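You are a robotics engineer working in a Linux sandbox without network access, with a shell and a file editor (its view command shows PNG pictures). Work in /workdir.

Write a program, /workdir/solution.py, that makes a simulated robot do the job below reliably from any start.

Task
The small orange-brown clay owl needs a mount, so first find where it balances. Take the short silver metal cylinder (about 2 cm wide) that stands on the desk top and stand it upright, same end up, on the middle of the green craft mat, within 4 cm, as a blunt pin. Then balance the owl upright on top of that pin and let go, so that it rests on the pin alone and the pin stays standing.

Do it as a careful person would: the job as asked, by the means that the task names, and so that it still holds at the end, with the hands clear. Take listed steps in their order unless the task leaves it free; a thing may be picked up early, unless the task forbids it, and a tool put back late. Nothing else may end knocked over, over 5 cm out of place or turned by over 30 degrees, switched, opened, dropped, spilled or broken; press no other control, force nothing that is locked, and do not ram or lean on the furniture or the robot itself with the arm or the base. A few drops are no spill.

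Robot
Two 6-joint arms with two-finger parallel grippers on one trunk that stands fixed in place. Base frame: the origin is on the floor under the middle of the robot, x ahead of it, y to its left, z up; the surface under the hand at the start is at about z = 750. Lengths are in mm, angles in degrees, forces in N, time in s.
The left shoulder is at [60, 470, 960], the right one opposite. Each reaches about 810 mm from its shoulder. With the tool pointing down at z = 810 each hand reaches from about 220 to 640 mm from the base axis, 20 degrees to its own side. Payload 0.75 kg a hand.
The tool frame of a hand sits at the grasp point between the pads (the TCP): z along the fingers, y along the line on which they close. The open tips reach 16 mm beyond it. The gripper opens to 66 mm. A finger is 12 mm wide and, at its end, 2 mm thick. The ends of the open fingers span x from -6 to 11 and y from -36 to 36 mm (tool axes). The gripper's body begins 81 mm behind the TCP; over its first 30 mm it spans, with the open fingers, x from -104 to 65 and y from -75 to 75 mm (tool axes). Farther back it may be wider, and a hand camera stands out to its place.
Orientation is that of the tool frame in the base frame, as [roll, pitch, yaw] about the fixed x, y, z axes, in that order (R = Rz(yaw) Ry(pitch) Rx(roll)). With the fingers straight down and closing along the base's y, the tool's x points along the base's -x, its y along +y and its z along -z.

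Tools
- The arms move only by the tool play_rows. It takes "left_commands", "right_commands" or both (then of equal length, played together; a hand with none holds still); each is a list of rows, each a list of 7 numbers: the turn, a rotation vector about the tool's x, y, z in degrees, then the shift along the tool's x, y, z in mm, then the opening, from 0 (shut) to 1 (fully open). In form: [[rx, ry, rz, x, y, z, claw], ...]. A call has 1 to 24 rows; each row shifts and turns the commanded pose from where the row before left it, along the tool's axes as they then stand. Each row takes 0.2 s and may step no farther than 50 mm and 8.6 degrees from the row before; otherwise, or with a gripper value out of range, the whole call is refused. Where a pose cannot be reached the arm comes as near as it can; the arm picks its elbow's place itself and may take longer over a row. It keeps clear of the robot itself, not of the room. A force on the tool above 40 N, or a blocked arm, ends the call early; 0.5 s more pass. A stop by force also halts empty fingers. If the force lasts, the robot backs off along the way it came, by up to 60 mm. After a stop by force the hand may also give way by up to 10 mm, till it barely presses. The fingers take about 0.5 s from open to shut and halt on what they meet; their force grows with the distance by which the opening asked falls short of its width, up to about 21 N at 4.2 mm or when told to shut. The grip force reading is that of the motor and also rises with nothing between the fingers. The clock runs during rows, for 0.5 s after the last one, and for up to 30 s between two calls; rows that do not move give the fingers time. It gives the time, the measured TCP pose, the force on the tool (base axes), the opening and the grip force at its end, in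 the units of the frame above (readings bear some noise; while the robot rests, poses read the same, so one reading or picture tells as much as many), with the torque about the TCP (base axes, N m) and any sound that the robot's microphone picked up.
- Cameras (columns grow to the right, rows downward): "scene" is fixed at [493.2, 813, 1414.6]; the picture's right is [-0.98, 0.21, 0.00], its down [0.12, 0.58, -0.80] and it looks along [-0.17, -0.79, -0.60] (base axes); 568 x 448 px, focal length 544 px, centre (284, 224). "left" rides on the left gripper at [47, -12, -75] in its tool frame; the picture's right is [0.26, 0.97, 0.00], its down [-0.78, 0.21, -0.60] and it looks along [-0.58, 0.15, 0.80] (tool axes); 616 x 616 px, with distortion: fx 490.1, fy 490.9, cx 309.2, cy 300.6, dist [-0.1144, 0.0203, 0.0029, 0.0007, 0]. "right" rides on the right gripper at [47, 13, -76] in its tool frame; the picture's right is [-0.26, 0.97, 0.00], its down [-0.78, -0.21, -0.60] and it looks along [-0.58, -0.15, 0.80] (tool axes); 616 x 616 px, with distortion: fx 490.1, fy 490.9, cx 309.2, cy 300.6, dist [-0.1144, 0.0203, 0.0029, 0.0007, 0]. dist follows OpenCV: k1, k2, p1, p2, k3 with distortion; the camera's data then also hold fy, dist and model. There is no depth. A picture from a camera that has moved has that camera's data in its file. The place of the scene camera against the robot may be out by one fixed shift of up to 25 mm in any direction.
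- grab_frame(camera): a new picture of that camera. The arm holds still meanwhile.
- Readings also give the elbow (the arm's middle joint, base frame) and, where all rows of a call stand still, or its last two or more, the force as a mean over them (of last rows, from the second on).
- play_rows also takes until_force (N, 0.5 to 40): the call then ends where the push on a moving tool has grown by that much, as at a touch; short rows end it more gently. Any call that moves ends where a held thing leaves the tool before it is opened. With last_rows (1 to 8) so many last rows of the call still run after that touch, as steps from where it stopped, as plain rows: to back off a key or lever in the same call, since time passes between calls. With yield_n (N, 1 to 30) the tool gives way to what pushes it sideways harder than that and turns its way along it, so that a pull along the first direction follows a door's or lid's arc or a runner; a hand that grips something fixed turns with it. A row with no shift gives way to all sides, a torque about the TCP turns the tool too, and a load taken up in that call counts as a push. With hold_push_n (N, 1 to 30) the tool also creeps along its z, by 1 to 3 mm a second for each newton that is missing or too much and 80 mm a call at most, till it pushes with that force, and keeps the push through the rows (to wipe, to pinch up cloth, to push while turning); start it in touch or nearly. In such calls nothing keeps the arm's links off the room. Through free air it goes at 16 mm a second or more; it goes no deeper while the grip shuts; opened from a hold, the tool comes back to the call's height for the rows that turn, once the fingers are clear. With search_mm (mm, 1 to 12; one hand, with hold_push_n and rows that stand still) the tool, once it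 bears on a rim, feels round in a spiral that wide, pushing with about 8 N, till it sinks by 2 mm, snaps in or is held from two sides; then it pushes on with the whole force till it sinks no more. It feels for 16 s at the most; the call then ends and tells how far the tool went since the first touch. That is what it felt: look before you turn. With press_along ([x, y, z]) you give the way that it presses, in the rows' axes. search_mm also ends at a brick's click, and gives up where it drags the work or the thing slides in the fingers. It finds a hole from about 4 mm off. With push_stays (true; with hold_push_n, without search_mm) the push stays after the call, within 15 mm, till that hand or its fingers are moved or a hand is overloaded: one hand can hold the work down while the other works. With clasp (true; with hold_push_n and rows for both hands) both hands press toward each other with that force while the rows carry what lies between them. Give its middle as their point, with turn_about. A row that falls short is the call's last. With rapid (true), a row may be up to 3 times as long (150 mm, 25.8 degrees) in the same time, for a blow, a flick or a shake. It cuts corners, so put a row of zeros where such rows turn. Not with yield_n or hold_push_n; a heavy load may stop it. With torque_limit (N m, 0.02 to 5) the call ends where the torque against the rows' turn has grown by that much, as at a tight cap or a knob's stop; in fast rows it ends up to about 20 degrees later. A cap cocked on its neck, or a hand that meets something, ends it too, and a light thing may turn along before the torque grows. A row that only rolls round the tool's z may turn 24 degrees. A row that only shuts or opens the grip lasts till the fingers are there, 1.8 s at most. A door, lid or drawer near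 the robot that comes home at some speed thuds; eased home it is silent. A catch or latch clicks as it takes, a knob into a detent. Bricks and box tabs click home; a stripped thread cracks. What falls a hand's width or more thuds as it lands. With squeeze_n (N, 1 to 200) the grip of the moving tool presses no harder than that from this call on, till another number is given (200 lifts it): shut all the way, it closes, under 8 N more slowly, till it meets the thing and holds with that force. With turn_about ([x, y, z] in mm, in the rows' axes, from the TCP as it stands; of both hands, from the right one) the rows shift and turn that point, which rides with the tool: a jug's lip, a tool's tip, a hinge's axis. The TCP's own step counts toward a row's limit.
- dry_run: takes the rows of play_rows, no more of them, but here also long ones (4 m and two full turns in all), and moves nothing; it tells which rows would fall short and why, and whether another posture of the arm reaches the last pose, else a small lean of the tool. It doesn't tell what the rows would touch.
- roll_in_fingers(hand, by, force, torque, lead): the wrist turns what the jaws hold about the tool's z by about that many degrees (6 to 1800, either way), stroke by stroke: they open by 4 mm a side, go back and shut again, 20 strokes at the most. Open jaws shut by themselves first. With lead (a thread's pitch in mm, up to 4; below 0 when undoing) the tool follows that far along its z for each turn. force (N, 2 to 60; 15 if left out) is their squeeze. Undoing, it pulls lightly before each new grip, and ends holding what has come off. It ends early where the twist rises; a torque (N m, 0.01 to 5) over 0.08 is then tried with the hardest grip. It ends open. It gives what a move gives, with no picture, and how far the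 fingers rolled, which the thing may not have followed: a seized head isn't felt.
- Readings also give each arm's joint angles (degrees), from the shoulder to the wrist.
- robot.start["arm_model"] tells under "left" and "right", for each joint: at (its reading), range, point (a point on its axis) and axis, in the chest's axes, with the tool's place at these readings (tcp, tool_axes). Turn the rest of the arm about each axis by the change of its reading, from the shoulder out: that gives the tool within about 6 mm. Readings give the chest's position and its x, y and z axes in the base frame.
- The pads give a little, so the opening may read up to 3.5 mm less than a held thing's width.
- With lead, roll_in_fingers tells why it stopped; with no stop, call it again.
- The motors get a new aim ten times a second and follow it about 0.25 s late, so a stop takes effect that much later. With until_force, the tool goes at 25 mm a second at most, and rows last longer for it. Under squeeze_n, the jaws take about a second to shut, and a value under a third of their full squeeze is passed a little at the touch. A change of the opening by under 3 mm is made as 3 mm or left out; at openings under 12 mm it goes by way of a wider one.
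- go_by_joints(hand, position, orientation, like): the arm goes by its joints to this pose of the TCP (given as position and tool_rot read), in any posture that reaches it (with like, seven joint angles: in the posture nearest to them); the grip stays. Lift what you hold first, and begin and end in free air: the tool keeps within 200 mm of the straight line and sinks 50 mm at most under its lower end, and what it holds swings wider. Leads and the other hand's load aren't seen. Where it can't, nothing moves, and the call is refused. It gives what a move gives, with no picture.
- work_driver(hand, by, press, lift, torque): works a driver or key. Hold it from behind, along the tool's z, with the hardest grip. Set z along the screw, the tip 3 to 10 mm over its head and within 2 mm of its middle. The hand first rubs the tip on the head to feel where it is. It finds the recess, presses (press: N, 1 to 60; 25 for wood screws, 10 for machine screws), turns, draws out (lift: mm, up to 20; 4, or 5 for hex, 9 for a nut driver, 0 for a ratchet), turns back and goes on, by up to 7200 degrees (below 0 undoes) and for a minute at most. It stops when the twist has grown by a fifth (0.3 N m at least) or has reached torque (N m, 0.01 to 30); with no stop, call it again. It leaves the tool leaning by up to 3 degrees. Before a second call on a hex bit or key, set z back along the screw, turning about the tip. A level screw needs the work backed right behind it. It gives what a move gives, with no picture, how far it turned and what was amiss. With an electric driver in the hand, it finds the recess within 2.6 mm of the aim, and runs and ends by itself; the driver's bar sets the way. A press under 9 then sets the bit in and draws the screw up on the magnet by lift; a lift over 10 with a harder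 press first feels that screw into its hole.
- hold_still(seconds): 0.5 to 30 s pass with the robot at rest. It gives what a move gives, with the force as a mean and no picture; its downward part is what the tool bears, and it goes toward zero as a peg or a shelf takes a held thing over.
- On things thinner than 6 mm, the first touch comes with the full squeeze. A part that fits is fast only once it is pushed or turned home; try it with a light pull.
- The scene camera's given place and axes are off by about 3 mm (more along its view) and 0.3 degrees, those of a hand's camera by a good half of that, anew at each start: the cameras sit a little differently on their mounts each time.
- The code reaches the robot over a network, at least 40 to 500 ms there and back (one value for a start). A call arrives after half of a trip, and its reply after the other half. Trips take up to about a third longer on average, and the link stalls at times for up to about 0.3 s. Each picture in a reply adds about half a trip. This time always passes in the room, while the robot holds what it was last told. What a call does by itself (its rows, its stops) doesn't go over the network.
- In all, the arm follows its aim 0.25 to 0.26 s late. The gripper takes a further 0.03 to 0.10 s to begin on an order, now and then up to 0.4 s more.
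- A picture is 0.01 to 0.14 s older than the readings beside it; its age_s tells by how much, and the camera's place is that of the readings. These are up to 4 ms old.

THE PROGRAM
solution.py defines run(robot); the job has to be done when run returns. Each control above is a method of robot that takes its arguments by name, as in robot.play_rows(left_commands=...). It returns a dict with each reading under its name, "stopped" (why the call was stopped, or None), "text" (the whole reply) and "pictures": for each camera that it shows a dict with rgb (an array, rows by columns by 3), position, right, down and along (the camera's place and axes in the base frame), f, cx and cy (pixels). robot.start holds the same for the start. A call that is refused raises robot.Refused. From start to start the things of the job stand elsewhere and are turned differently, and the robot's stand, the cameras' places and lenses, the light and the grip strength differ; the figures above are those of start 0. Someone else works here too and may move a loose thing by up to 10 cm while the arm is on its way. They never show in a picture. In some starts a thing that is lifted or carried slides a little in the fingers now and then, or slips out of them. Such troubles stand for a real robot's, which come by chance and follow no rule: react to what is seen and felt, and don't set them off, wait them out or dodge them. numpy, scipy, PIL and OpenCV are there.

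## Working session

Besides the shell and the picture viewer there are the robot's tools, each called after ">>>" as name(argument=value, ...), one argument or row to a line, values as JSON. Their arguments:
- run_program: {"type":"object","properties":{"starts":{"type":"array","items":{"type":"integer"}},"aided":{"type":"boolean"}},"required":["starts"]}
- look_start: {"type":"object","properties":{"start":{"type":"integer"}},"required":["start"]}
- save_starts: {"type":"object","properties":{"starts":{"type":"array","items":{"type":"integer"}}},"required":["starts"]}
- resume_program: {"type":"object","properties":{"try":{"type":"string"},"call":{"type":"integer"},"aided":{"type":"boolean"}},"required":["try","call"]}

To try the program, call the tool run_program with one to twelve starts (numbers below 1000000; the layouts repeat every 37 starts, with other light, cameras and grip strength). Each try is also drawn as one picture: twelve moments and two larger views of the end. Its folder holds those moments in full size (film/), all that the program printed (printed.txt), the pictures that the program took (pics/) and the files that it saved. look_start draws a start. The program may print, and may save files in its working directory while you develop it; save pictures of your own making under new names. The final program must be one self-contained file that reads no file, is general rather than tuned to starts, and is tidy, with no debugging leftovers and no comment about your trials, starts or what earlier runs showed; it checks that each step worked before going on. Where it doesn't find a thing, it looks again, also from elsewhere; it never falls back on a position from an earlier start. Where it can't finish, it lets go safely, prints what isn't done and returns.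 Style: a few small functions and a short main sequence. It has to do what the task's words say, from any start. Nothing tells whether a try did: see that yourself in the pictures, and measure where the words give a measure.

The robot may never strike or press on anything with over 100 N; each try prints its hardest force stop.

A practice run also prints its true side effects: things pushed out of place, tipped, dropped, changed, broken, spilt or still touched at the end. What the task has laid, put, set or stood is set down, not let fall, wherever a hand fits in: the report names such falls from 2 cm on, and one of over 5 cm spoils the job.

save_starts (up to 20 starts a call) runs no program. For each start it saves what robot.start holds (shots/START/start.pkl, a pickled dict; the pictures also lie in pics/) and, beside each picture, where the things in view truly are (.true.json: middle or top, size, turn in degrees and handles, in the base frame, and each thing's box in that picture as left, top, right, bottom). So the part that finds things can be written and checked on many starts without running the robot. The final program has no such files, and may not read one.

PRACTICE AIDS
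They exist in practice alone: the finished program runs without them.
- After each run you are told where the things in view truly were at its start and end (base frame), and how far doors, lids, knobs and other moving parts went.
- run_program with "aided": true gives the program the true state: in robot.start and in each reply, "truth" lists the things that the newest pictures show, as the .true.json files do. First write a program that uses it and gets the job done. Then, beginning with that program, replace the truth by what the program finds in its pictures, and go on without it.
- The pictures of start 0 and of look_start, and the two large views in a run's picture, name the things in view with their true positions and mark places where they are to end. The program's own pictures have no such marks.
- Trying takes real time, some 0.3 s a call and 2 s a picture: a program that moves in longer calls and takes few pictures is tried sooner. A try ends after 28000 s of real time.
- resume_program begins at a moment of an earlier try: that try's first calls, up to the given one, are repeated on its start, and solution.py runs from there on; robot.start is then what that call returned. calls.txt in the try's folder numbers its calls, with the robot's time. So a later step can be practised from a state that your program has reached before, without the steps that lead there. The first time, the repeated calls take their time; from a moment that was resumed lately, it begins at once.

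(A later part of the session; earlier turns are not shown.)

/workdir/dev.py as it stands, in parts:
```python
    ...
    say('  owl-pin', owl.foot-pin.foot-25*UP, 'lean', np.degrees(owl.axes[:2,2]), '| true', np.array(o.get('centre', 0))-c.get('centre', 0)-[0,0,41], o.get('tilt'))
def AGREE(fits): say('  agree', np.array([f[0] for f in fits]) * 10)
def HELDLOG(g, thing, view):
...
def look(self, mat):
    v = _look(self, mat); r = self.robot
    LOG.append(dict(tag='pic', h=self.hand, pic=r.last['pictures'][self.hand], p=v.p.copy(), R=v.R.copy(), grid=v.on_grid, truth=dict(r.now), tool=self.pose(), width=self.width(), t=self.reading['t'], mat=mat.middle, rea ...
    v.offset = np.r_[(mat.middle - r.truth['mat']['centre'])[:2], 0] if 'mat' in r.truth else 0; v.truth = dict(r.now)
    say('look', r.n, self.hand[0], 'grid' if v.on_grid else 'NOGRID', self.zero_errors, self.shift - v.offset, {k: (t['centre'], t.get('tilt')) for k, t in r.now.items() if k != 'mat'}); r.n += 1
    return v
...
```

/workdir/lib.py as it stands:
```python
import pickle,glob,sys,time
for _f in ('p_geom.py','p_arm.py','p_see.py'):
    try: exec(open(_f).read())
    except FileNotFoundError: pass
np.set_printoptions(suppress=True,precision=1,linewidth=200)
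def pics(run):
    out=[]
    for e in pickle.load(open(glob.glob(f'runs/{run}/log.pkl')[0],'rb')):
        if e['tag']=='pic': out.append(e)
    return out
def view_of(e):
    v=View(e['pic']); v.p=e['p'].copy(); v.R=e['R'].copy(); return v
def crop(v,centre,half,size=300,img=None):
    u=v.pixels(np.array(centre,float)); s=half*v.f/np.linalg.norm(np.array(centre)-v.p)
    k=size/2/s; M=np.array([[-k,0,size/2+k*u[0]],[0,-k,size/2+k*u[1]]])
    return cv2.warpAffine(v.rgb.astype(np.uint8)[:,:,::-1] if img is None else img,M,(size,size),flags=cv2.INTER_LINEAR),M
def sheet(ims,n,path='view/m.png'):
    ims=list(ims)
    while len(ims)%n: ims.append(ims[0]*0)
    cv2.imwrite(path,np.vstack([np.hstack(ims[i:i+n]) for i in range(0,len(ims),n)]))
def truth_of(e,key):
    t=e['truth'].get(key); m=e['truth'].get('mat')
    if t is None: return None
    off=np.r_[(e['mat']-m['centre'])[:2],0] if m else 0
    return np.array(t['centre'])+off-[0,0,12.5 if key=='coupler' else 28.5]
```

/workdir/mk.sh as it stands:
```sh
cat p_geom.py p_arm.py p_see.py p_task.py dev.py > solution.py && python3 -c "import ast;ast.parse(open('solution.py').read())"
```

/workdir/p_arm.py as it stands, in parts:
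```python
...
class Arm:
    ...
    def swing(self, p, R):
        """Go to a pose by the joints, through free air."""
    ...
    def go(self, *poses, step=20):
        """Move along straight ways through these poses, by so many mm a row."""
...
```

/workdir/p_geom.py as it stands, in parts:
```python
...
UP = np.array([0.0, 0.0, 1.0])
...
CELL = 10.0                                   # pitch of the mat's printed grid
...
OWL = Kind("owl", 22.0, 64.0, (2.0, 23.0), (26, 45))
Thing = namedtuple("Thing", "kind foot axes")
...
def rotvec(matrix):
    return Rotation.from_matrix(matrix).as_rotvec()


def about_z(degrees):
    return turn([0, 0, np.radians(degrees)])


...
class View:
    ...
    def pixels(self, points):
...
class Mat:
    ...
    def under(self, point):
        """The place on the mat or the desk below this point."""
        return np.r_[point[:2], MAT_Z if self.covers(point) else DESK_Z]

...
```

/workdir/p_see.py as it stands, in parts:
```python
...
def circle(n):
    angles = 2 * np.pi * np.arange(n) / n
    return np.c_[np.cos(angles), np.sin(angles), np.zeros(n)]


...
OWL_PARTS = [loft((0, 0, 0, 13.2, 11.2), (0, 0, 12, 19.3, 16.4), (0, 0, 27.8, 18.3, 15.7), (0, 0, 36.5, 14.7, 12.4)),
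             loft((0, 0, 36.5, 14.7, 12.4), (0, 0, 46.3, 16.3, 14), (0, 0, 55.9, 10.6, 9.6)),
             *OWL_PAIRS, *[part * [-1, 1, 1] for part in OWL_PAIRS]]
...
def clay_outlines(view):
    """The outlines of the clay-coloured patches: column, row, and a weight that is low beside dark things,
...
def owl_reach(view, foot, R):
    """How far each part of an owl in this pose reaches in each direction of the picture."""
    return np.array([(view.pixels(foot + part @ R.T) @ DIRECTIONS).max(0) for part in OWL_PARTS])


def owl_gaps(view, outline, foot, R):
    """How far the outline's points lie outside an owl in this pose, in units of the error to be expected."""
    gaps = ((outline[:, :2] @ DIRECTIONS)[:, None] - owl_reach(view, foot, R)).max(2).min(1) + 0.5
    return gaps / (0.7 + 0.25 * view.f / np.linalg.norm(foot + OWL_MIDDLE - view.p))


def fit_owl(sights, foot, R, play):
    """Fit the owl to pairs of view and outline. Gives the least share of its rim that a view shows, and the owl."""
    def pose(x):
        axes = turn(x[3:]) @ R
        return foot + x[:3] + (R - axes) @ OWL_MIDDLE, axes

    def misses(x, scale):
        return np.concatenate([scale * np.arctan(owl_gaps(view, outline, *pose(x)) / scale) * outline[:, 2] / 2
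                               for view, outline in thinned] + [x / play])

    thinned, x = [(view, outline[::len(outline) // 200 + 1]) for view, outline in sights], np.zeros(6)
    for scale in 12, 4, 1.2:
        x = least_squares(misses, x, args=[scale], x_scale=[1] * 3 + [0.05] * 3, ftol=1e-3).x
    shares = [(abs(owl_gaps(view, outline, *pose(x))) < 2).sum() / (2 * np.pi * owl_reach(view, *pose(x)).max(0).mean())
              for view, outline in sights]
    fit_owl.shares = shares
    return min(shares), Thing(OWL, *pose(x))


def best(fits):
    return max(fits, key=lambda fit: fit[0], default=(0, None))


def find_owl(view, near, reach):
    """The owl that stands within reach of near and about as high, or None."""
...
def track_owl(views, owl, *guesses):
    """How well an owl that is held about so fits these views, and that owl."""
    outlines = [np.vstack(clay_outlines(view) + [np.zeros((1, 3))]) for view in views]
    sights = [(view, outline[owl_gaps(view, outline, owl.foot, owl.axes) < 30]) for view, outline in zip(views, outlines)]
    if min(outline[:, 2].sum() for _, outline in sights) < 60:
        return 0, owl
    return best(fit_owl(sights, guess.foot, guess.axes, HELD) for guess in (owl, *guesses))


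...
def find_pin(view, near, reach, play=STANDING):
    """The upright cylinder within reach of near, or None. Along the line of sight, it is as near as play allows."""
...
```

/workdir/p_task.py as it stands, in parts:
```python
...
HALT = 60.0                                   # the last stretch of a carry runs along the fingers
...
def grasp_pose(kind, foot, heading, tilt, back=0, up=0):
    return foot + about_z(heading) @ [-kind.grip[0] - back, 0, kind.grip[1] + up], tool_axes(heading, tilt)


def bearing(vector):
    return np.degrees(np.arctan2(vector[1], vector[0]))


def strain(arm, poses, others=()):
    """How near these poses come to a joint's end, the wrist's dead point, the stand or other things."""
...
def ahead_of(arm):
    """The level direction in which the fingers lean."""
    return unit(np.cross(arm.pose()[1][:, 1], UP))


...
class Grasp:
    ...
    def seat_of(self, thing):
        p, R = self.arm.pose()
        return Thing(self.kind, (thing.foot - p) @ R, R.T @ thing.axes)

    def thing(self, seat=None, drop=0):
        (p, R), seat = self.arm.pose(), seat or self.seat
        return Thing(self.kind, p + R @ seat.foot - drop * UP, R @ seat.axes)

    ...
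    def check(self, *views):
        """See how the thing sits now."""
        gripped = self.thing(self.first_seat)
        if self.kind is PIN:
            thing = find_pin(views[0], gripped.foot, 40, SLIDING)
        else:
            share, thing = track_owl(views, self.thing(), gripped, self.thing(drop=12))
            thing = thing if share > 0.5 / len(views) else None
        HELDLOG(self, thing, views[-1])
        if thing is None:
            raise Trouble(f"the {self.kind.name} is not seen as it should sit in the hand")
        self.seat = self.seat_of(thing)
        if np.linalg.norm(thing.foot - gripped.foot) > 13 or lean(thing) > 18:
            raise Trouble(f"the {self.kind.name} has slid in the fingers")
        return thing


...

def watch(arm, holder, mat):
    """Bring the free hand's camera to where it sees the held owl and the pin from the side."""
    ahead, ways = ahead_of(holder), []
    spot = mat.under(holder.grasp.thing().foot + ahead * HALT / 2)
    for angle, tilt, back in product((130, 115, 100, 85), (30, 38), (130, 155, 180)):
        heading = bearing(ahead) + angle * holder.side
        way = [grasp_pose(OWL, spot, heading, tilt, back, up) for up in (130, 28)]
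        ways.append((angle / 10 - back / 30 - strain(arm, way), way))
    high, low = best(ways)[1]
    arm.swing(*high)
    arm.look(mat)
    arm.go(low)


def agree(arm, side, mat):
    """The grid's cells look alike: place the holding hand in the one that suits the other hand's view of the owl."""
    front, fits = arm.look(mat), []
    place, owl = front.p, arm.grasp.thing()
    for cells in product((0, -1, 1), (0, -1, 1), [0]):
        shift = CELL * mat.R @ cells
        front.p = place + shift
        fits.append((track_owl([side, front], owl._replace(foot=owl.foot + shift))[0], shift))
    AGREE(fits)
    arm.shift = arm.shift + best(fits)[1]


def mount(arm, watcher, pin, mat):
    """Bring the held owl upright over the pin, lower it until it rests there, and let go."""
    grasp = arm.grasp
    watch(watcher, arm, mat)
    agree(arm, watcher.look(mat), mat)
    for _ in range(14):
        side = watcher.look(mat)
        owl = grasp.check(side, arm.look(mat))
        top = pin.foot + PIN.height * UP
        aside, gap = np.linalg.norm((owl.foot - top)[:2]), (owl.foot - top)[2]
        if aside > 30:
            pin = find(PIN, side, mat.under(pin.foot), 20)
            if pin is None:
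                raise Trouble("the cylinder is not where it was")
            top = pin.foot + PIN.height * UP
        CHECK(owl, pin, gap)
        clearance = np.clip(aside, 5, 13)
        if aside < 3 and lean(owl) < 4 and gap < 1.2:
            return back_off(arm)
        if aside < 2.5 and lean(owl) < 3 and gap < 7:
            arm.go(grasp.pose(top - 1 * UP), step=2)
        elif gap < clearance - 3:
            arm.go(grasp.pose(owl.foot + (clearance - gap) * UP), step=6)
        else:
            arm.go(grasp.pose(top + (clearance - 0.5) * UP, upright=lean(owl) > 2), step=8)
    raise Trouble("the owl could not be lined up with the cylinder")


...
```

```bash
cd /workdir && cat > t_ov2.py <<'E'
from lib import *
ims=[]
for a in sys.argv[1:]:
    run,k=a.split(':'); P=pics(run); I=[i for i,e in enumerate(P) if 26<e['width']<45 and P[i-1]['h']!=e['h'] and P[i-1]['width']>60 and P[i-1]['p'][2]<950]
    i=I[int(k)]; e=P[i]; vs=[view_of(P[i-1]),view_of(e)]; t=e['truth']['owl']; o=Thing(OWL,truth_of(e,'owl'),about_z(t['yaw']))
    s,f=track_owl(vs,o); print(a,t['tilt'],np.array(fit_owl.shares)*10,f.foot-o.foot, np.degrees(rotvec(f.axes@o.axes.T)))
    for v in vs:
        im=(255*(v.rgb[:,:,::-1]/255)**0.6).astype(np.uint8).copy()
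        im,M=crop(v,o.foot+25*UP,45,375,im); T=lambda u:np.int32(u@M[:,:2].T+M[:,2])
        for part in OWL_PARTS: cv2.polylines(im,[cv2.convexHull(T(v.pixels(f.foot+part@f.axes.T)))],True,(0,200,0),1)
        for c in clay_outlines(v):
            for (x,y),w in zip(T(c[:,:2]),c[:,2]): cv2.circle(im,(int(x),int(y)),0,(255,255,0) if w>0.5 else (255,0,255),-1)
        ims.append(im)
sheet(ims,4)
E
python3 t_ov2.py 024_start18:0 024_start18:4 024_start24:0 024_start24:3 024_start20:0 024_start23:3
```

```text
024_start18:0 0 [5.  8.1] [ 1.2 -0.1  0.1] [-0.4 -0.5  1.5]
024_start18:4 1 [5.7 9.5] [ 0.8 -0.5 -0.3] [-0.9 -0.1  2.3]
024_start24:0 1 [6.4 8.8] [ 0.1 -0.1  0.4] [ 0.9  1.4 -0.3]
024_start24:3 1 [6.8 9.4] [-0.3 -0.1  0.5] [ 0.4  1.9 -1.1]
024_start20:0 1 [5.6 8.8] [0.4 0.9 0.4] [ 0.8  1.5 -1.2]
024_start23:3 0 [6.4 9. ] [-0.4  0.6  0.3] [1.5 1.6 3. ]
```

View /workdir/view/m.png

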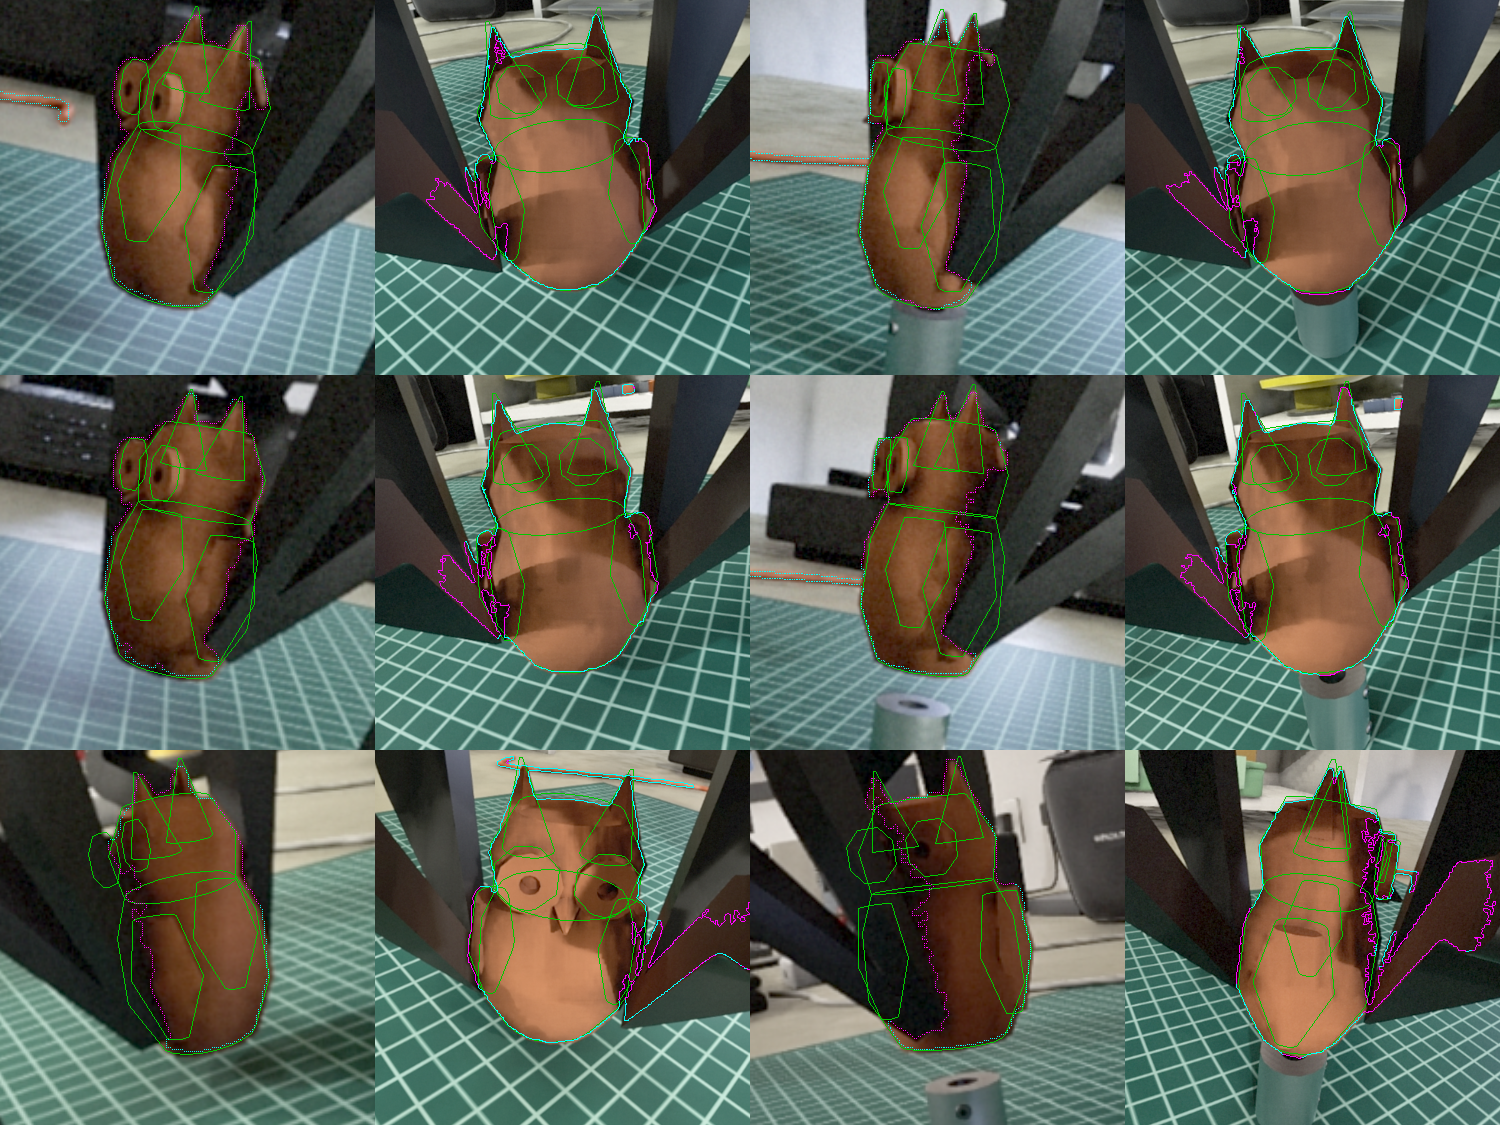

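```bash
cd /workdir && cat > t_agree.py <<'E'
from lib import *
def measures(vs,f):
    out=[]
    for v in vs:
        ol=np.vstack(clay_outlines(v)); g=abs(owl_gaps(v,ol,f.foot,f.axes)); per=2*np.pi*owl_reach(v,f.foot,f.axes).max(0).mean()
        out.append([(g<2).sum()/per,((g<2)*ol[:,2]).sum()/per,np.maximum(1-g/2,0).sum()/per])
    return np.array(out)
for d in sorted(glob.glob('runs/02[34]*')):
    P=pics(d[5:]); I=[i for i,e in enumerate(P) if 26<e['width']<45 and P[i-1]['h']!=e['h'] and P[i-1]['width']>60 and P[i-1]['p'][2]<950]
    i=I[0]; e=P[i]; vs=[view_of(P[i-1]),view_of(e)]; t=e['truth']['owl']; o=Thing(OWL,truth_of(e,'owl'),about_z(t['yaw'])); pl=vs[1].p.copy(); M=[]
    for c in product((0,-1,1),(0,-1,1),[0]):
        vs[1].p=pl+10*np.array(c); m=[]
        for k in (0,180):
            s,f=track_owl(vs,Thing(OWL,o.foot+10*np.array(c)+[1,0,0],o.axes@about_z(k))); m.append(measures(vs,f))
        M.append(m)
    M=np.array(M) # cell,yaw,view,measure
    txt=''
    for name,S in (('sum',M.sum(2)),('min',M.min(2))):
        txt+=' | '+name+' '+' '.join('%.2f-%.2f(y%.2f)'%(S[0,0,j],S[1:,:,j].max(),S[0,1,j]) for j in range(3))
    print(d[5:],txt)
E
python3 t_agree.py
```

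```text
023_start11  | sum 1.58-1.32(y1.32) 1.41-1.16(y1.15) 1.15-0.80(y0.88) | min 0.70-0.63(y0.54) 0.66-0.53(y0.51) 0.52-0.39(y0.34)
023_start13  | sum 1.52-1.15(y1.35) 1.29-0.94(y1.16) 0.97-0.71(y0.89) | min 0.66-0.49(y0.58) 0.58-0.40(y0.52) 0.46-0.28(y0.40)
023_start15  | sum 1.50-1.24(y1.42) 1.21-0.91(y1.14) 0.95-0.75(y0.93) | min 0.54-0.45(y0.49) 0.42-0.35(y0.38) 0.35-0.27(y0.32)
023_start17  | sum 1.53-1.23(y1.30) 1.33-0.97(y1.10) 1.07-0.74(y0.88) | min 0.73-0.51(y0.61) 0.65-0.40(y0.54) 0.53-0.32(y0.43)
023_start4  | sum 1.60-1.31(y1.41) 1.43-1.09(y1.24) 1.06-0.81(y0.93) | min 0.73-0.57(y0.68) 0.71-0.53(y0.58) 0.49-0.33(y0.46)
023_start8  | sum 1.79-1.43(y1.56) 1.56-1.18(y1.36) 1.24-0.93(y0.99) | min 0.73-0.65(y0.61) 0.72-0.59(y0.57) 0.54-0.39(y0.38)
024_start18  | sum 1.33-1.25(y1.30) 1.05-1.01(y1.06) 0.82-0.76(y0.68) | min 0.51-0.37(y0.41) 0.34-0.28(y0.28) 0.28-0.17(y0.19)
024_start19  | sum 1.29-1.27(y1.30) 1.00-1.02(y0.99) 0.80-0.77(y0.77) | min 0.60-0.55(y0.56) 0.45-0.40(y0.42) 0.39-0.30(y0.33)
024_start20  | sum 1.45-1.18(y1.35) 1.18-0.92(y1.12) 0.86-0.77(y0.85) | min 0.57-0.54(y0.54) 0.45-0.43(y0.43) 0.34-0.37(y0.32)
024_start21  | sum 1.38-0.99(y0.96) 1.09-0.79(y0.76) 0.91-0.62(y0.56) | min 0.50-0.49(y0.32) 0.38-0.37(y0.27) 0.33-0.31(y0.20)
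024_start23  | sum 1.42-1.46(y1.36) 1.14-1.17(y1.05) 0.88-0.86(y0.85) | min 0.58-0.58(y0.61) 0.47-0.44(y0.47) 0.40-0.36(y0.41)
024_start24  | sum 1.53-1.41(y1.51) 1.20-1.13(y1.18) 0.91-0.81(y0.84) | min 0.65-0.52(y0.60) 0.42-0.39(y0.40) 0.35-0.29(y0.31)
```

```bash
cd /workdir && sed -i 's/vs=\[view_of(P\[i-1\]),view_of(e)\]/vs=[view_of(P[i-2]),view_of(P[i-1]),view_of(e)]/; s/vs\[1\]\.p/vs[-1].p/g' t_agree.py && python3 t_agree.py
```

```text
023_start11  | sum 2.12-1.59(y1.81) 1.90-1.44(y1.58) 1.49-1.03(y1.11) | min 0.55-0.45(y0.46) 0.50-0.39(y0.41) 0.36-0.29(y0.25)
023_start13  | sum 1.84-1.37(y1.67) 1.57-1.20(y1.43) 1.20-0.87(y1.10) | min 0.32-0.35(y0.31) 0.27-0.30(y0.27) 0.23-0.21(y0.21)
023_start15  | sum 1.56-1.25(y1.47) 1.24-0.97(y1.16) 0.99-0.80(y0.96) | min 0.09-0.13(y0.06) 0.04-0.07(y0.02) 0.04-0.07(y0.03)
023_start17  | sum 2.00-1.58(y1.66) 1.77-1.34(y1.44) 1.39-1.04(y1.09) | min 0.48-0.46(y0.38) 0.45-0.36(y0.35) 0.35-0.26(y0.22)
023_start4  | sum 2.15-1.69(y1.95) 1.89-1.50(y1.70) 1.37-1.05(y1.23) | min 0.50-0.45(y0.48) 0.43-0.35(y0.42) 0.33-0.27(y0.31)
023_start8  | sum 2.37-1.84(y2.09) 2.13-1.72(y1.87) 1.63-1.16(y1.24) | min 0.57-0.55(y0.50) 0.55-0.46(y0.48) 0.40-0.31(y0.27)
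024_start18  | sum 1.99-1.54(y1.77) 1.60-1.26(y1.48) 1.19-0.89(y1.08) | min 0.57-0.45(y0.49) 0.37-0.35(y0.34) 0.31-0.25(y0.29)
024_start19  | sum 1.88-1.68(y1.81) 1.53-1.31(y1.49) 1.08-0.96(y1.10) | min 0.49-0.48(y0.47) 0.38-0.36(y0.37) 0.25-0.26(y0.25)
024_start20  | sum 2.01-1.70(y2.04) 1.65-1.35(y1.65) 1.23-1.04(y1.23) | min 0.53-0.48(y0.60) 0.46-0.42(y0.47) 0.35-0.28(y0.37)
024_start21  | sum 1.80-1.38(y1.25) 1.50-1.13(y1.01) 1.21-0.84(y0.72) | min 0.44-0.40(y0.29) 0.36-0.35(y0.21) 0.29-0.26(y0.18)
024_start23  | sum 2.13-1.64(y2.04) 1.75-1.33(y1.60) 1.40-1.09(y1.24) | min 0.58-0.53(y0.63) 0.47-0.39(y0.48) 0.37-0.31(y0.39)
024_start24  | sum 2.25-1.88(y2.07) 1.80-1.46(y1.68) 1.39-1.11(y1.23) | min 0.69-0.53(y0.58) 0.44-0.37(y0.40) 0.38-0.30(y0.33)
```

```bash
cd /workdir && python3 - <<'E'
s=open('p_see.py').read()
s=s.replace("return min(shares), Thing","return np.mean(shares), Thing").replace("Gives the least share of its rim that a view shows","Gives the share of its rim that the views show")
s=s.replace("    if min(outline[:, 2].sum() for _, outline in sights) < 60:\n        return 0, owl\n","    if min(len(outline) for _, outline in sights) < 1:\n        return 0, owl\n")
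s=s.replace('''    outlines = [np.vstack(clay_outlines(view) + [np.zeros((1, 3))]) for view in views]
    sights = [(view, outline[owl_gaps(view, outline, owl.foot, owl.axes) < 30]) for view, outline in zip(views, outlines)]
    if min(len(outline) for _, outline in sights) < 1:
        return 0, owl
''','''    sights = []
    for view in views:
        outline = np.vstack(clay_outlines(view) + [np.zeros((0, 3))])
        sights.append((view, outline[owl_gaps(view, outline, owl.foot, owl.axes) < 30]))
''')
open('p_see.py','w').write(s)
s=open('p_task.py').read()
a=s.index('def watch'); b=s.index('def mount')
s=s[:a]+'''def watch(arm, holder, mat):
    """Bring the free hand's camera down to where it sees the held owl and the pin from the side."""
    ahead, ways = ahead_of(holder), []
    spot = mat.under(holder.grasp.thing().foot + ahead * HALT / 2)
    for angle, tilt, back in product((125, 110, 95, 80), (30, 38), (130, 155, 180)):
        way = [grasp_pose(OWL, spot, bearing(ahead) + angle * holder.side, tilt, back, up) for up in (130, 28)]
        ways.append((-abs(angle - 110) / 10 - back / 30 - strain(arm, way), way))
    high, low = best(ways)[1]
    arm.swing(*high)
    above = arm.look(mat)
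    arm.go(low)
    return above, arm.look(mat)


def agree(arm, views, mat):
    """The grid's cells look alike: place the holding hand in the one that suits the other hand's views of the owl."""
    front, held, fits = arm.look(mat), arm.grasp.thing(), []
    place = front.p
    for cells, facing in product(product((0, -1, 1), (0, -1, 1), [0]), (0, 180)):
        shift = CELL * mat.R @ cells
        front.p = place + shift
        share, owl = track_owl([*views, front], Thing(OWL, held.foot + shift, held.axes @ about_z(facing)))
        fits.append((share - 0.02 * any(cells), shift, owl))
    AGREE(fits)
    _, shift, owl = best(fits)
    arm.shift = arm.shift + shift
    arm.grasp.seat = arm.grasp.seat_of(owl)


'''+s[b:]
s=s.replace("    watch(watcher, arm, mat)\n    agree(arm, watcher.look(mat), mat)\n","    agree(arm, watch(watcher, arm, mat), mat)\n")
s=s.replace("share > 0.5 / len(views)","share > 0.45")
open('p_task.py','w').write(s)
s=open('dev.py').read()
s=s.replace("np.array([f[0] for f in fits]) * 10","np.array([f[0] for f in fits[:2]]) * 10, 'others', round(10 * max(f[0] for f in fits[2:]), 1)")
open('dev.py','w').write(s)
E
python3 - <<'E'
import os; os.chdir('/workdir')
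exec(open('lib.py').read())
e=pics('024_start18')[0]; v=view_of(e)
print(track_owl([v],Thing(OWL,np.array([500.,0,752]),np.eye(3)))[0])
v.rgb[:]=50; print(track_owl([v],Thing(OWL,np.array([500.,0,752]),np.eye(3)))[0], find_owl(v,np.array([500.,0,752]),100), find_pin(v,np.array([500.,0,752]),20))
E
sh mk.sh
```

```text
0.0
0.0 None None
```

>>> run_program(
  starts=[22,25,26,27,28,29,30,31],
  aided=true,
)

```text
start 22: the program ran to its end; ended at 160 s after 171 calls; force stops 0; side effects: none; picture: runs/025_start22/film.png
truly, at the start (base frame, mm): shaft coupler middle [271.0, 57.0, 762.0], turned 136.0 degrees; green craft mat middle [495.0, 72.0, 751.0], turned -90.0 degrees; clay owl middle [257.0, -21.0, 778.0], turned -69.0 degrees; motor mount middle [349.0, 390.0, 758.0], turned -90.0 degrees; filament tube middle [506.0, -344.0, 1097.0]; computer mouse middle [315.0, -278.0, 765.0], turned -96.0 degrees; feeder tube middle [655.0, -285.0, 1129.0]; usb cable middle [694.0, 424.0, 753.0]
truly, at the end (base frame, mm): shaft coupler middle [487.0, 70.0, 764.0], turned -159.0 degrees; green craft mat middle [495.0, 72.0, 751.0], turned -90.0 degrees; clay owl middle [488.0, 70.0, 805.0], turned -4.0 degrees; filament tube middle [506.0, -344.0, 1097.0]; computer mouse middle [315.0, -278.0, 765.0], turned -96.0 degrees; desk printer print head middle [487.0, -504.0, 924.0], slid to 0.0 (shut 0.0, open 140.0); motor mount middle [349.0, 390.0, 758.0], turned -90.0 degrees; belt tension knob middle [255.0, -537.0, 800.0], turned to 0.0 degrees (shut 0.0, open 360.0); desk printer gantry middle [541.0, -504.0, 896.0], slid to -0.0 (shut 0.0, open 240.0); short black lead middle [239.0, -536.0, 752.0]; black build plate middle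 [480.0, -549.0, 854.0], turned -90.0 degrees; desk printer bed middle [488.0, -546.0, 846.0], slid to 0.0 (shut 0.0, open 110.0); feeder tube middle [655.0, -285.0, 1129.0]
truly, parts that move: desk printer print head slides from 0 (shut) to 140 (open) mm: 0 at the start, 0 to 0 on the way, 0 at the end; belt tension knob turns from 0 (shut) to 360 (open) degrees: 0 at the start, 0 to 0 on the way, 0 at the end; desk printer gantry slides from 0 (shut) to 240 (open) mm: -0 at the start, -0 to -0 on the way, -0 at the end; desk printer bed slides from 0 (shut) to 110 (open) mm: 0 at the start, 0 to 0 on the way, 0 at the end; laptop lid turns from 0 (shut) to 115 (open) degrees: -0 at the start, -0 to -0 on the way, -0 at the end; green organiser box left clip turns from 0 (shut) to 80 (open) degrees: 0 at the start, 0 to 0 on the way, 0 at the end; blue spring clamp jaw turns from 0 (shut) to 38 (open) degrees: -0 at the start, -0 to -0 on the way, -0 at the end; green organiser box lid turns from 0 (shut) to 110 (open) degrees: -0 at the start, -0 to -0 on the way, -0 at the end
Trouble: the owl has slid in the fingers
Done: the owl rests on the cylinder in the middle of the mat.

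start 25: the program ran to its end; ended at 149 s after 139 calls; force stops 0; side effects: none; picture: runs/025_start25/film.png
truly, at the start (base frame, mm): shaft coupler middle [374.0, 93.0, 762.0], turned -4.0 degrees; green craft mat middle [595.0, -28.0, 751.0], turned -90.0 degrees; clay owl middle [317.0, -183.0, 778.0], turned 152.0 degrees; motor mount middle [449.0, 290.0, 758.0], turned -90.0 degrees; computer mouse middle [415.0, -378.0, 765.0], turned -96.0 degrees; filament tube middle [606.0, -444.0, 1097.0]
truly, at the end (base frame, mm): shaft coupler middle [589.0, -30.0, 764.0], turned -43.0 degrees; green craft mat middle [595.0, -28.0, 751.0], turned -90.0 degrees; clay owl middle [591.0, -30.0, 805.0], turned 70.0 degrees; computer mouse middle [415.0, -378.0, 765.0], turned -96.0 degrees; filament tube middle [606.0, -444.0, 1097.0]; motor mount middle [449.0, 290.0, 758.0], turned -90.0 degrees; belt tension knob middle [355.0, -637.0, 800.0], turned to 0.0 degrees (shut 0.0, open 360.0); short black lead middle [339.0, -636.0, 752.0]
truly, parts that move: laptop lid turns from 0 (shut) to 115 (open) degrees: -0 at the start, -0 to -0 on the way, -0 at the end; belt tension knob turns from 0 (shut) to 360 (open) degrees: 0 at the start, 0 to 0 on the way, 0 at the end; desk printer print head slides from 0 (shut) to 140 (open) mm: 0 at the start, 0 to 0 on the way, 0 at the end; desk printer gantry slides from 0 (shut) to 240 (open) mm: -0 at the start, -0 to -0 on the way, -0 at the end; desk printer bed slides from 0 (shut) to 110 (open) mm: 0 at the start, 0 to 0 on the way, 0 at the end; green organiser box left clip turns from 0 (shut) to 80 (open) degrees: 0 at the start, 0 to 0 on the way, 0 at the end; green organiser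 box right clip turns from 0 (shut) to 80 (open) degrees: 0 at the start, 0 to 0 on the way, 0 at the end; green organiser box lid turns from 0 (shut) to 110 (open) degrees: -0 at the start, -0 to -0 on the way, -0 at the end
Done: the owl rests on the cylinder in the middle of the mat.

start 26: the program ran to its end; ended at 183 s after 188 calls; force stops 0; side effects: none; picture: runs/025_start26/film.png
truly, at the start (base frame, mm): shaft coupler middle [311.0, 132.0, 762.0], turned 48.0 degrees; green craft mat middle [545.0, -28.0, 751.0], turned -90.0 degrees; clay owl middle [331.0, -6.0, 778.0], turned -80.0 degrees; motor mount middle [399.0, 290.0, 758.0], turned -90.0 degrees; computer mouse middle [365.0, -378.0, 765.0], turned -96.0 degrees; laptop lid middle [390.0, 570.0, 774.0], turned to -0.0 degrees (shut 0.0, open 115.0); laptop middle [390.0, 570.0, 758.0], turned -90.0 degrees
truly, at the end (base frame, mm): shaft coupler middle [536.0, -27.0, 764.0], turned 69.0 degrees; green craft mat middle [545.0, -28.0, 751.0], turned -90.0 degrees; clay owl middle [537.0, -27.0, 805.0], turned -137.0 degrees; computer mouse middle [365.0, -378.0, 765.0], turned -96.0 degrees; filament tube middle [556.0, -444.0, 1097.0]; motor mount middle [399.0, 290.0, 758.0], turned -90.0 degrees; laptop lid middle [390.0, 570.0, 774.0], turned to -0.0 degrees (shut 0.0, open 115.0); laptop middle [390.0, 570.0, 758.0], turned -90.0 degrees; belt tension knob middle [305.0, -637.0, 800.0], turned to 0.0 degrees (shut 0.0, open 360.0); desk printer print head middle [537.0, -604.0, 924.0], slid to 0.0 (shut 0.0, open 140.0)
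truly, parts that move: laptop lid turns from 0 (shut) to 115 (open) degrees: -0 at the start, -0 to -0 on the way, -0 at the end; belt tension knob turns from 0 (shut) to 360 (open) degrees: 0 at the start, 0 to 0 on the way, 0 at the end; desk printer print head slides from 0 (shut) to 140 (open) mm: 0 at the start, 0 to 0 on the way, 0 at the end; desk printer gantry slides from 0 (shut) to 240 (open) mm: -0 at the start, -0 to -0 on the way, -0 at the end; desk printer bed slides from 0 (shut) to 110 (open) mm: 0 at the start, 0 to 0 on the way, 0 at the end; green organiser box right clip turns from 0 (shut) to 80 (open) degrees: 0 at the start, 0 to 0 on the way, 0 at the end; blue spring clamp jaw turns from 0 (shut) to 38 (open) degrees: -0 at the start, -0 to -0 on the way, -0 at the end; green organiser box lid turns from 0 (shut) to 110 (open) degrees: -0 at the start, -0 to -0 on the way, -0 at the end
Done: the owl rests on the cylinder in the middle of the mat.

start 27: the program ran to its end; ended at 139 s after 139 calls; force stops 0; side effects: none; picture: runs/025_start27/film.png
truly, at the start (base frame, mm): shaft coupler middle [348.0, 146.0, 762.0], turned -152.0 degrees; green craft mat middle [595.0, 72.0, 751.0], turned -90.0 degrees; clay owl middle [376.0, -64.0, 778.0], turned -89.0 degrees; motor mount middle [449.0, 390.0, 758.0], turned -90.0 degrees; computer mouse middle [415.0, -278.0, 765.0], turned -96.0 degrees; filament tube middle [606.0, -344.0, 1097.0]; laptop lid middle [440.0, 670.0, 774.0], turned to -0.0 degrees (shut 0.0, open 115.0); usb stick middle [650.0, 630.0, 803.0], turned -90.0 degrees; laptop middle [440.0, 670.0, 758.0], turned -90.0 degrees; usb cable middle [794.0, 424.0, 753.0]
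truly, at the end (base frame, mm): shaft coupler middle [588.0, 71.0, 764.0], turned -69.0 degrees; green craft mat middle [595.0, 72.0, 751.0], turned -90.0 degrees; clay owl middle [588.0, 71.0, 805.0], turned -39.0 degrees; computer mouse middle [415.0, -278.0, 765.0], turned -96.0 degrees; filament tube middle [606.0, -344.0, 1097.0]; belt tension knob middle [355.0, -537.0, 800.0], turned to 0.0 degrees (shut 0.0, open 360.0); motor mount middle [449.0, 390.0, 758.0], turned -90.0 degrees; short black lead middle [339.0, -536.0, 752.0]; desk printer print head middle [587.0, -504.0, 924.0], slid to 0.0 (shut 0.0, open 140.0)
truly, parts that move: laptop lid turns from 0 (shut) to 115 (open) degrees: -0 at the start, -0 to -0 on the way, -0 at the end; desk printer print head slides from 0 (shut) to 140 (open) mm: 0 at the start, 0 to 0 on the way, 0 at the end; desk printer gantry slides from 0 (shut) to 240 (open) mm: -0 at the start, -0 to -0 on the way, -0 at the end; desk printer bed slides from 0 (shut) to 110 (open) mm: 0 at the start, 0 to 0 on the way, 0 at the end; belt tension knob turns from 0 (shut) to 360 (open) degrees: 0 at the start, 0 to 0 on the way, 0 at the end; green organiser box left clip turns from 0 (shut) to 80 (open) degrees: 0 at the start, 0 to 0 on the way, 0 at the end; green organiser box lid turns from 0 (shut) to 110 (open) degrees: -0 at the start, -0 to -0 on the way, -0 at the end; green organiser box right clip turns from 0 (shut) to 80 (open) degrees: 0 at the start, 0 to 0 on the way, 0 at the end
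Done: the owl rests on the cylinder in the middle of the mat.

start 28: the program ran to its end; ended at 190 s after 159 calls; force stops 0; side effects: none; picture: runs/025_start28/film.png
truly, at the start (base frame, mm): shaft coupler middle [297.0, 108.0, 762.0], turned 144.0 degrees; green craft mat middle [545.0, -78.0, 751.0], turned -90.0 degrees; clay owl middle [272.0, -181.0, 778.0], turned -42.0 degrees; motor mount middle [399.0, 240.0, 758.0], turned -90.0 degrees; computer mouse middle [365.0, -428.0, 765.0], turned -96.0 degrees; filament tube middle [556.0, -494.0, 1097.0]
truly, at the end (base frame, mm): shaft coupler middle [538.0, -78.0, 764.0], turned 112.0 degrees; green craft mat middle [545.0, -78.0, 751.0], turned -90.0 degrees; clay owl middle [538.0, -77.0, 805.0], turned -117.0 degrees; computer mouse middle [365.0, -428.0, 765.0], turned -96.0 degrees; filament tube middle [556.0, -494.0, 1097.0]; laptop lid middle [390.0, 520.0, 774.0], turned to -0.0 degrees (shut 0.0, open 115.0); motor mount middle [399.0, 240.0, 758.0], turned -90.0 degrees
truly, parts that move: laptop lid turns from 0 (shut) to 115 (open) degrees: -0 at the start, -0 to -0 on the way, -0 at the end; belt tension knob turns from 0 (shut) to 360 (open) degrees: 0 at the start, 0 to 0 on the way, 0 at the end; desk printer print head slides from 0 (shut) to 140 (open) mm: 0 at the start, 0 to 0 on the way, 0 at the end; desk printer gantry slides from 0 (shut) to 240 (open) mm: -0 at the start, -0 to -0 on the way, -0 at the end; desk printer bed slides from 0 (shut) to 110 (open) mm: 0 at the start, 0 to 0 on the way, 0 at the end; green organiser box left clip turns from 0 (shut) to 80 (open) degrees: 0 at the start, 0 to 0 on the way, 0 at the end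; green organiser box right clip turns from 0 (shut) to 80 (open) degrees: 0 at the start, 0 to 0 on the way, 0 at the end; green organiser box lid turns from 0 (shut) to 110 (open) degrees: -0 at the start, -0 to -0 on the way, -0 at the end
Trouble: the owl is not where it was
Done: the owl rests on the cylinder in the middle of the mat.

start 29: the program ran to its end; ended at 173 s after 169 calls; force stops 0; side effects: none; picture: runs/025_start29/film.png
truly, at the start (base frame, mm): shaft coupler middle [316.0, 170.0, 762.0], turned 127.0 degrees; green craft mat middle [545.0, 22.0, 751.0], turned -90.0 degrees; clay owl middle [272.0, -230.0, 778.0], turned 2.0 degrees; computer mouse middle [365.0, -328.0, 765.0], turned -96.0 degrees; filament tube middle [556.0, -394.0, 1097.0]; motor mount middle [399.0, 340.0, 758.0], turned -90.0 degrees
truly, at the end (base frame, mm): shaft coupler middle [531.0, 32.0, 764.0], turned -132.0 degrees; green craft mat middle [545.0, 22.0, 751.0], turned -90.0 degrees; clay owl middle [532.0, 33.0, 805.0], turned -64.0 degrees; filament tube middle [556.0, -394.0, 1097.0]; computer mouse middle [365.0, -328.0, 765.0], turned -96.0 degrees; motor mount middle [399.0, 340.0, 758.0], turned -90.0 degrees; belt tension knob middle [305.0, -587.0, 800.0], turned to 0.0 degrees (shut 0.0, open 360.0); desk printer print head middle [537.0, -554.0, 924.0], slid to 0.0 (shut 0.0, open 140.0); short black lead middle [289.0, -586.0, 752.0]; print head cable middle [596.0, -597.0, 1103.0]
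truly, parts that move: laptop lid turns from 0 (shut) to 115 (open) degrees: -0 at the start, -0 to -0 on the way, -0 at the end; belt tension knob turns from 0 (shut) to 360 (open) degrees: 0 at the start, 0 to 0 on the way, 0 at the end; desk printer print head slides from 0 (shut) to 140 (open) mm: 0 at the start, 0 to 0 on the way, 0 at the end; desk printer gantry slides from 0 (shut) to 240 (open) mm: -0 at the start, -0 to -0 on the way, -0 at the end; desk printer bed slides from 0 (shut) to 110 (open) mm: 0 at the start, 0 to 0 on the way, 0 at the end; green organiser box left clip turns from 0 (shut) to 80 (open) degrees: 0 at the start, 0 to 0 on the way, 0 at the end; green organiser box right clip turns from 0 (shut) to 80 (open) degrees: 0 at the start, 0 to 0 on the way, 0 at the end; green organiser box lid turns from 0 (shut) to 110 (open) degrees: -0 at the start, -0 to -0 on the way, -0 at the end
Trouble: the cylinder is not where it was
Done: the owl rests on the cylinder in the middle of the mat.

start 30: the program ran to its end; ended at 94 s after 86 calls; force stops 0; side effects: none; picture: runs/025_start30/film.png
truly, at the start (base frame, mm): shaft coupler middle [248.0, 142.0, 762.0], turned 27.0 degrees; green craft mat middle [545.0, 22.0, 751.0], turned -90.0 degrees; clay owl middle [300.0, -48.0, 778.0], turned -45.0 degrees; motor mount middle [399.0, 340.0, 758.0], turned -90.0 degrees; computer mouse middle [365.0, -328.0, 765.0], turned -96.0 degrees; usb stick middle [600.0, 580.0, 803.0], turned -90.0 degrees; laptop lid middle [390.0, 620.0, 774.0], turned to -0.0 degrees (shut 0.0, open 115.0); laptop middle [390.0, 620.0, 758.0], turned -90.0 degrees; filament tube middle [556.0, -394.0, 1097.0]; usb cable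 middle [744.0, 374.0, 753.0]
truly, at the end (base frame, mm): shaft coupler middle [248.0, 142.0, 762.0], turned 27.0 degrees; green craft mat middle [545.0, 22.0, 751.0], turned -90.0 degrees; clay owl middle [300.0, -48.0, 778.0], turned -45.0 degrees; filament tube middle [556.0, -394.0, 1097.0]; computer mouse middle [365.0, -328.0, 765.0], turned -96.0 degrees; belt tension knob middle [305.0, -587.0, 800.0], turned to 0.0 degrees (shut 0.0, open 360.0); desk printer print head middle [537.0, -554.0, 924.0], slid to 0.0 (shut 0.0, open 140.0); short black lead middle [289.0, -586.0, 752.0]
truly, parts that move: laptop lid turns from 0 (shut) to 115 (open) degrees: -0 at the start, -0 to -0 on the way, -0 at the end; belt tension knob turns from 0 (shut) to 360 (open) degrees: 0 at the start, 0 to 0 on the way, 0 at the end; desk printer print head slides from 0 (shut) to 140 (open) mm: 0 at the start, 0 to 0 on the way, 0 at the end; desk printer gantry slides from 0 (shut) to 240 (open) mm: -0 at the start, -0 to -0 on the way, -0 at the end; desk printer bed slides from 0 (shut) to 110 (open) mm: 0 at the start, 0 to 0 on the way, 0 at the end
Trouble: the cylinder is not where it was
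Trouble: the mat was not found
Trouble: the mat was not found
Trouble: the mat was not found
Trouble: the mat was not found
Trouble: the mat was not found
Trouble: the mat was not found
Trouble: the mat was not found
Trouble: the mat was not found
Trouble: the mat was not found
Trouble: the mat was not found
Trouble: the mat was not found
Trouble: the mat was not found
Trouble: the mat was not found
Trouble: the mat was not found
Trouble: the mat was not found
Trouble: the mat was not found
Trouble: the mat was not found
Trouble: the mat was not found
Trouble: the mat was not found
Trouble: the mat was not found
Trouble: the mat was not found
Trouble: the mat was not found
Trouble: the mat was not found

start 31: the program ran to its end; ended at 135 s after 144 calls; force stops 0; side effects: none; picture: runs/025_start31/film.png
truly, at the start (base frame, mm): shaft coupler middle [255.0, 199.0, 762.0], turned 139.0 degrees; green craft mat middle [545.0, 22.0, 751.0], turned -90.0 degrees; clay owl middle [263.0, -195.0, 778.0], turned -105.0 degrees; motor mount middle [399.0, 340.0, 758.0], turned -90.0 degrees; computer mouse middle [365.0, -328.0, 765.0], turned -96.0 degrees; filament tube middle [556.0, -394.0, 1097.0]
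truly, at the end (base frame, mm): shaft coupler middle [537.0, 20.0, 764.0], turned -145.0 degrees; green craft mat middle [545.0, 22.0, 751.0], turned -90.0 degrees; clay owl middle [538.0, 21.0, 805.0], turned -178.0 degrees; filament tube middle [556.0, -394.0, 1097.0]; computer mouse middle [365.0, -328.0, 765.0], turned -96.0 degrees; motor mount middle [399.0, 340.0, 758.0], turned -90.0 degrees; belt tension knob middle [305.0, -587.0, 800.0], turned to 0.0 degrees (shut 0.0, open 360.0); desk printer print head middle [537.0, -554.0, 924.0], slid to 0.0 (shut 0.0, open 140.0); short black lead middle [289.0, -586.0, 752.0]; laptop lid middle [390.0, 620.0, 774.0], turned to -0.0 degrees (shut 0.0, open 115.0); print head cable middle [596.0, -597.0, 1103.0]; desk printer gantry middle [591.0, -554.0, 896.0], slid to -0.0 (shut 0.0, open 240.0); black build plate middle [530.0, -599.0, 854.0], turned -90.0 degrees; desk printer bed middle [538.0, -597.0, 846.0], slid to 0.0 (shut 0.0, open 110.0)
truly, parts that move: laptop lid turns from 0 (shut) to 115 (open) degrees: -0 at the start, -0 to -0 on the way, -0 at the end; belt tension knob turns from 0 (shut) to 360 (open) degrees: 0 at the start, 0 to 0 on the way, 0 at the end; desk printer print head slides from 0 (shut) to 140 (open) mm: 0 at the start, 0 to 0 on the way, 0 at the end; desk printer gantry slides from 0 (shut) to 240 (open) mm: -0 at the start, -0 to -0 on the way, -0 at the end; desk printer bed slides from 0 (shut) to 110 (open) mm: 0 at the start, 0 to 0 on the way, 0 at the end; green organiser box right clip turns from 0 (shut) to 80 (open) degrees: 0 at the start, 0 to 0 on the way, 0 at the end; green organiser box left clip turns from 0 (shut) to 80 (open) degrees: 0 at the start,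 0 to 0 on the way, 0 at the end; green organiser box lid turns from 0 (shut) to 110 (open) degrees: -0 at the start, -0 to -0 on the way, -0 at the end
Done: the owl rests on the cylinder in the middle of the mat.
```

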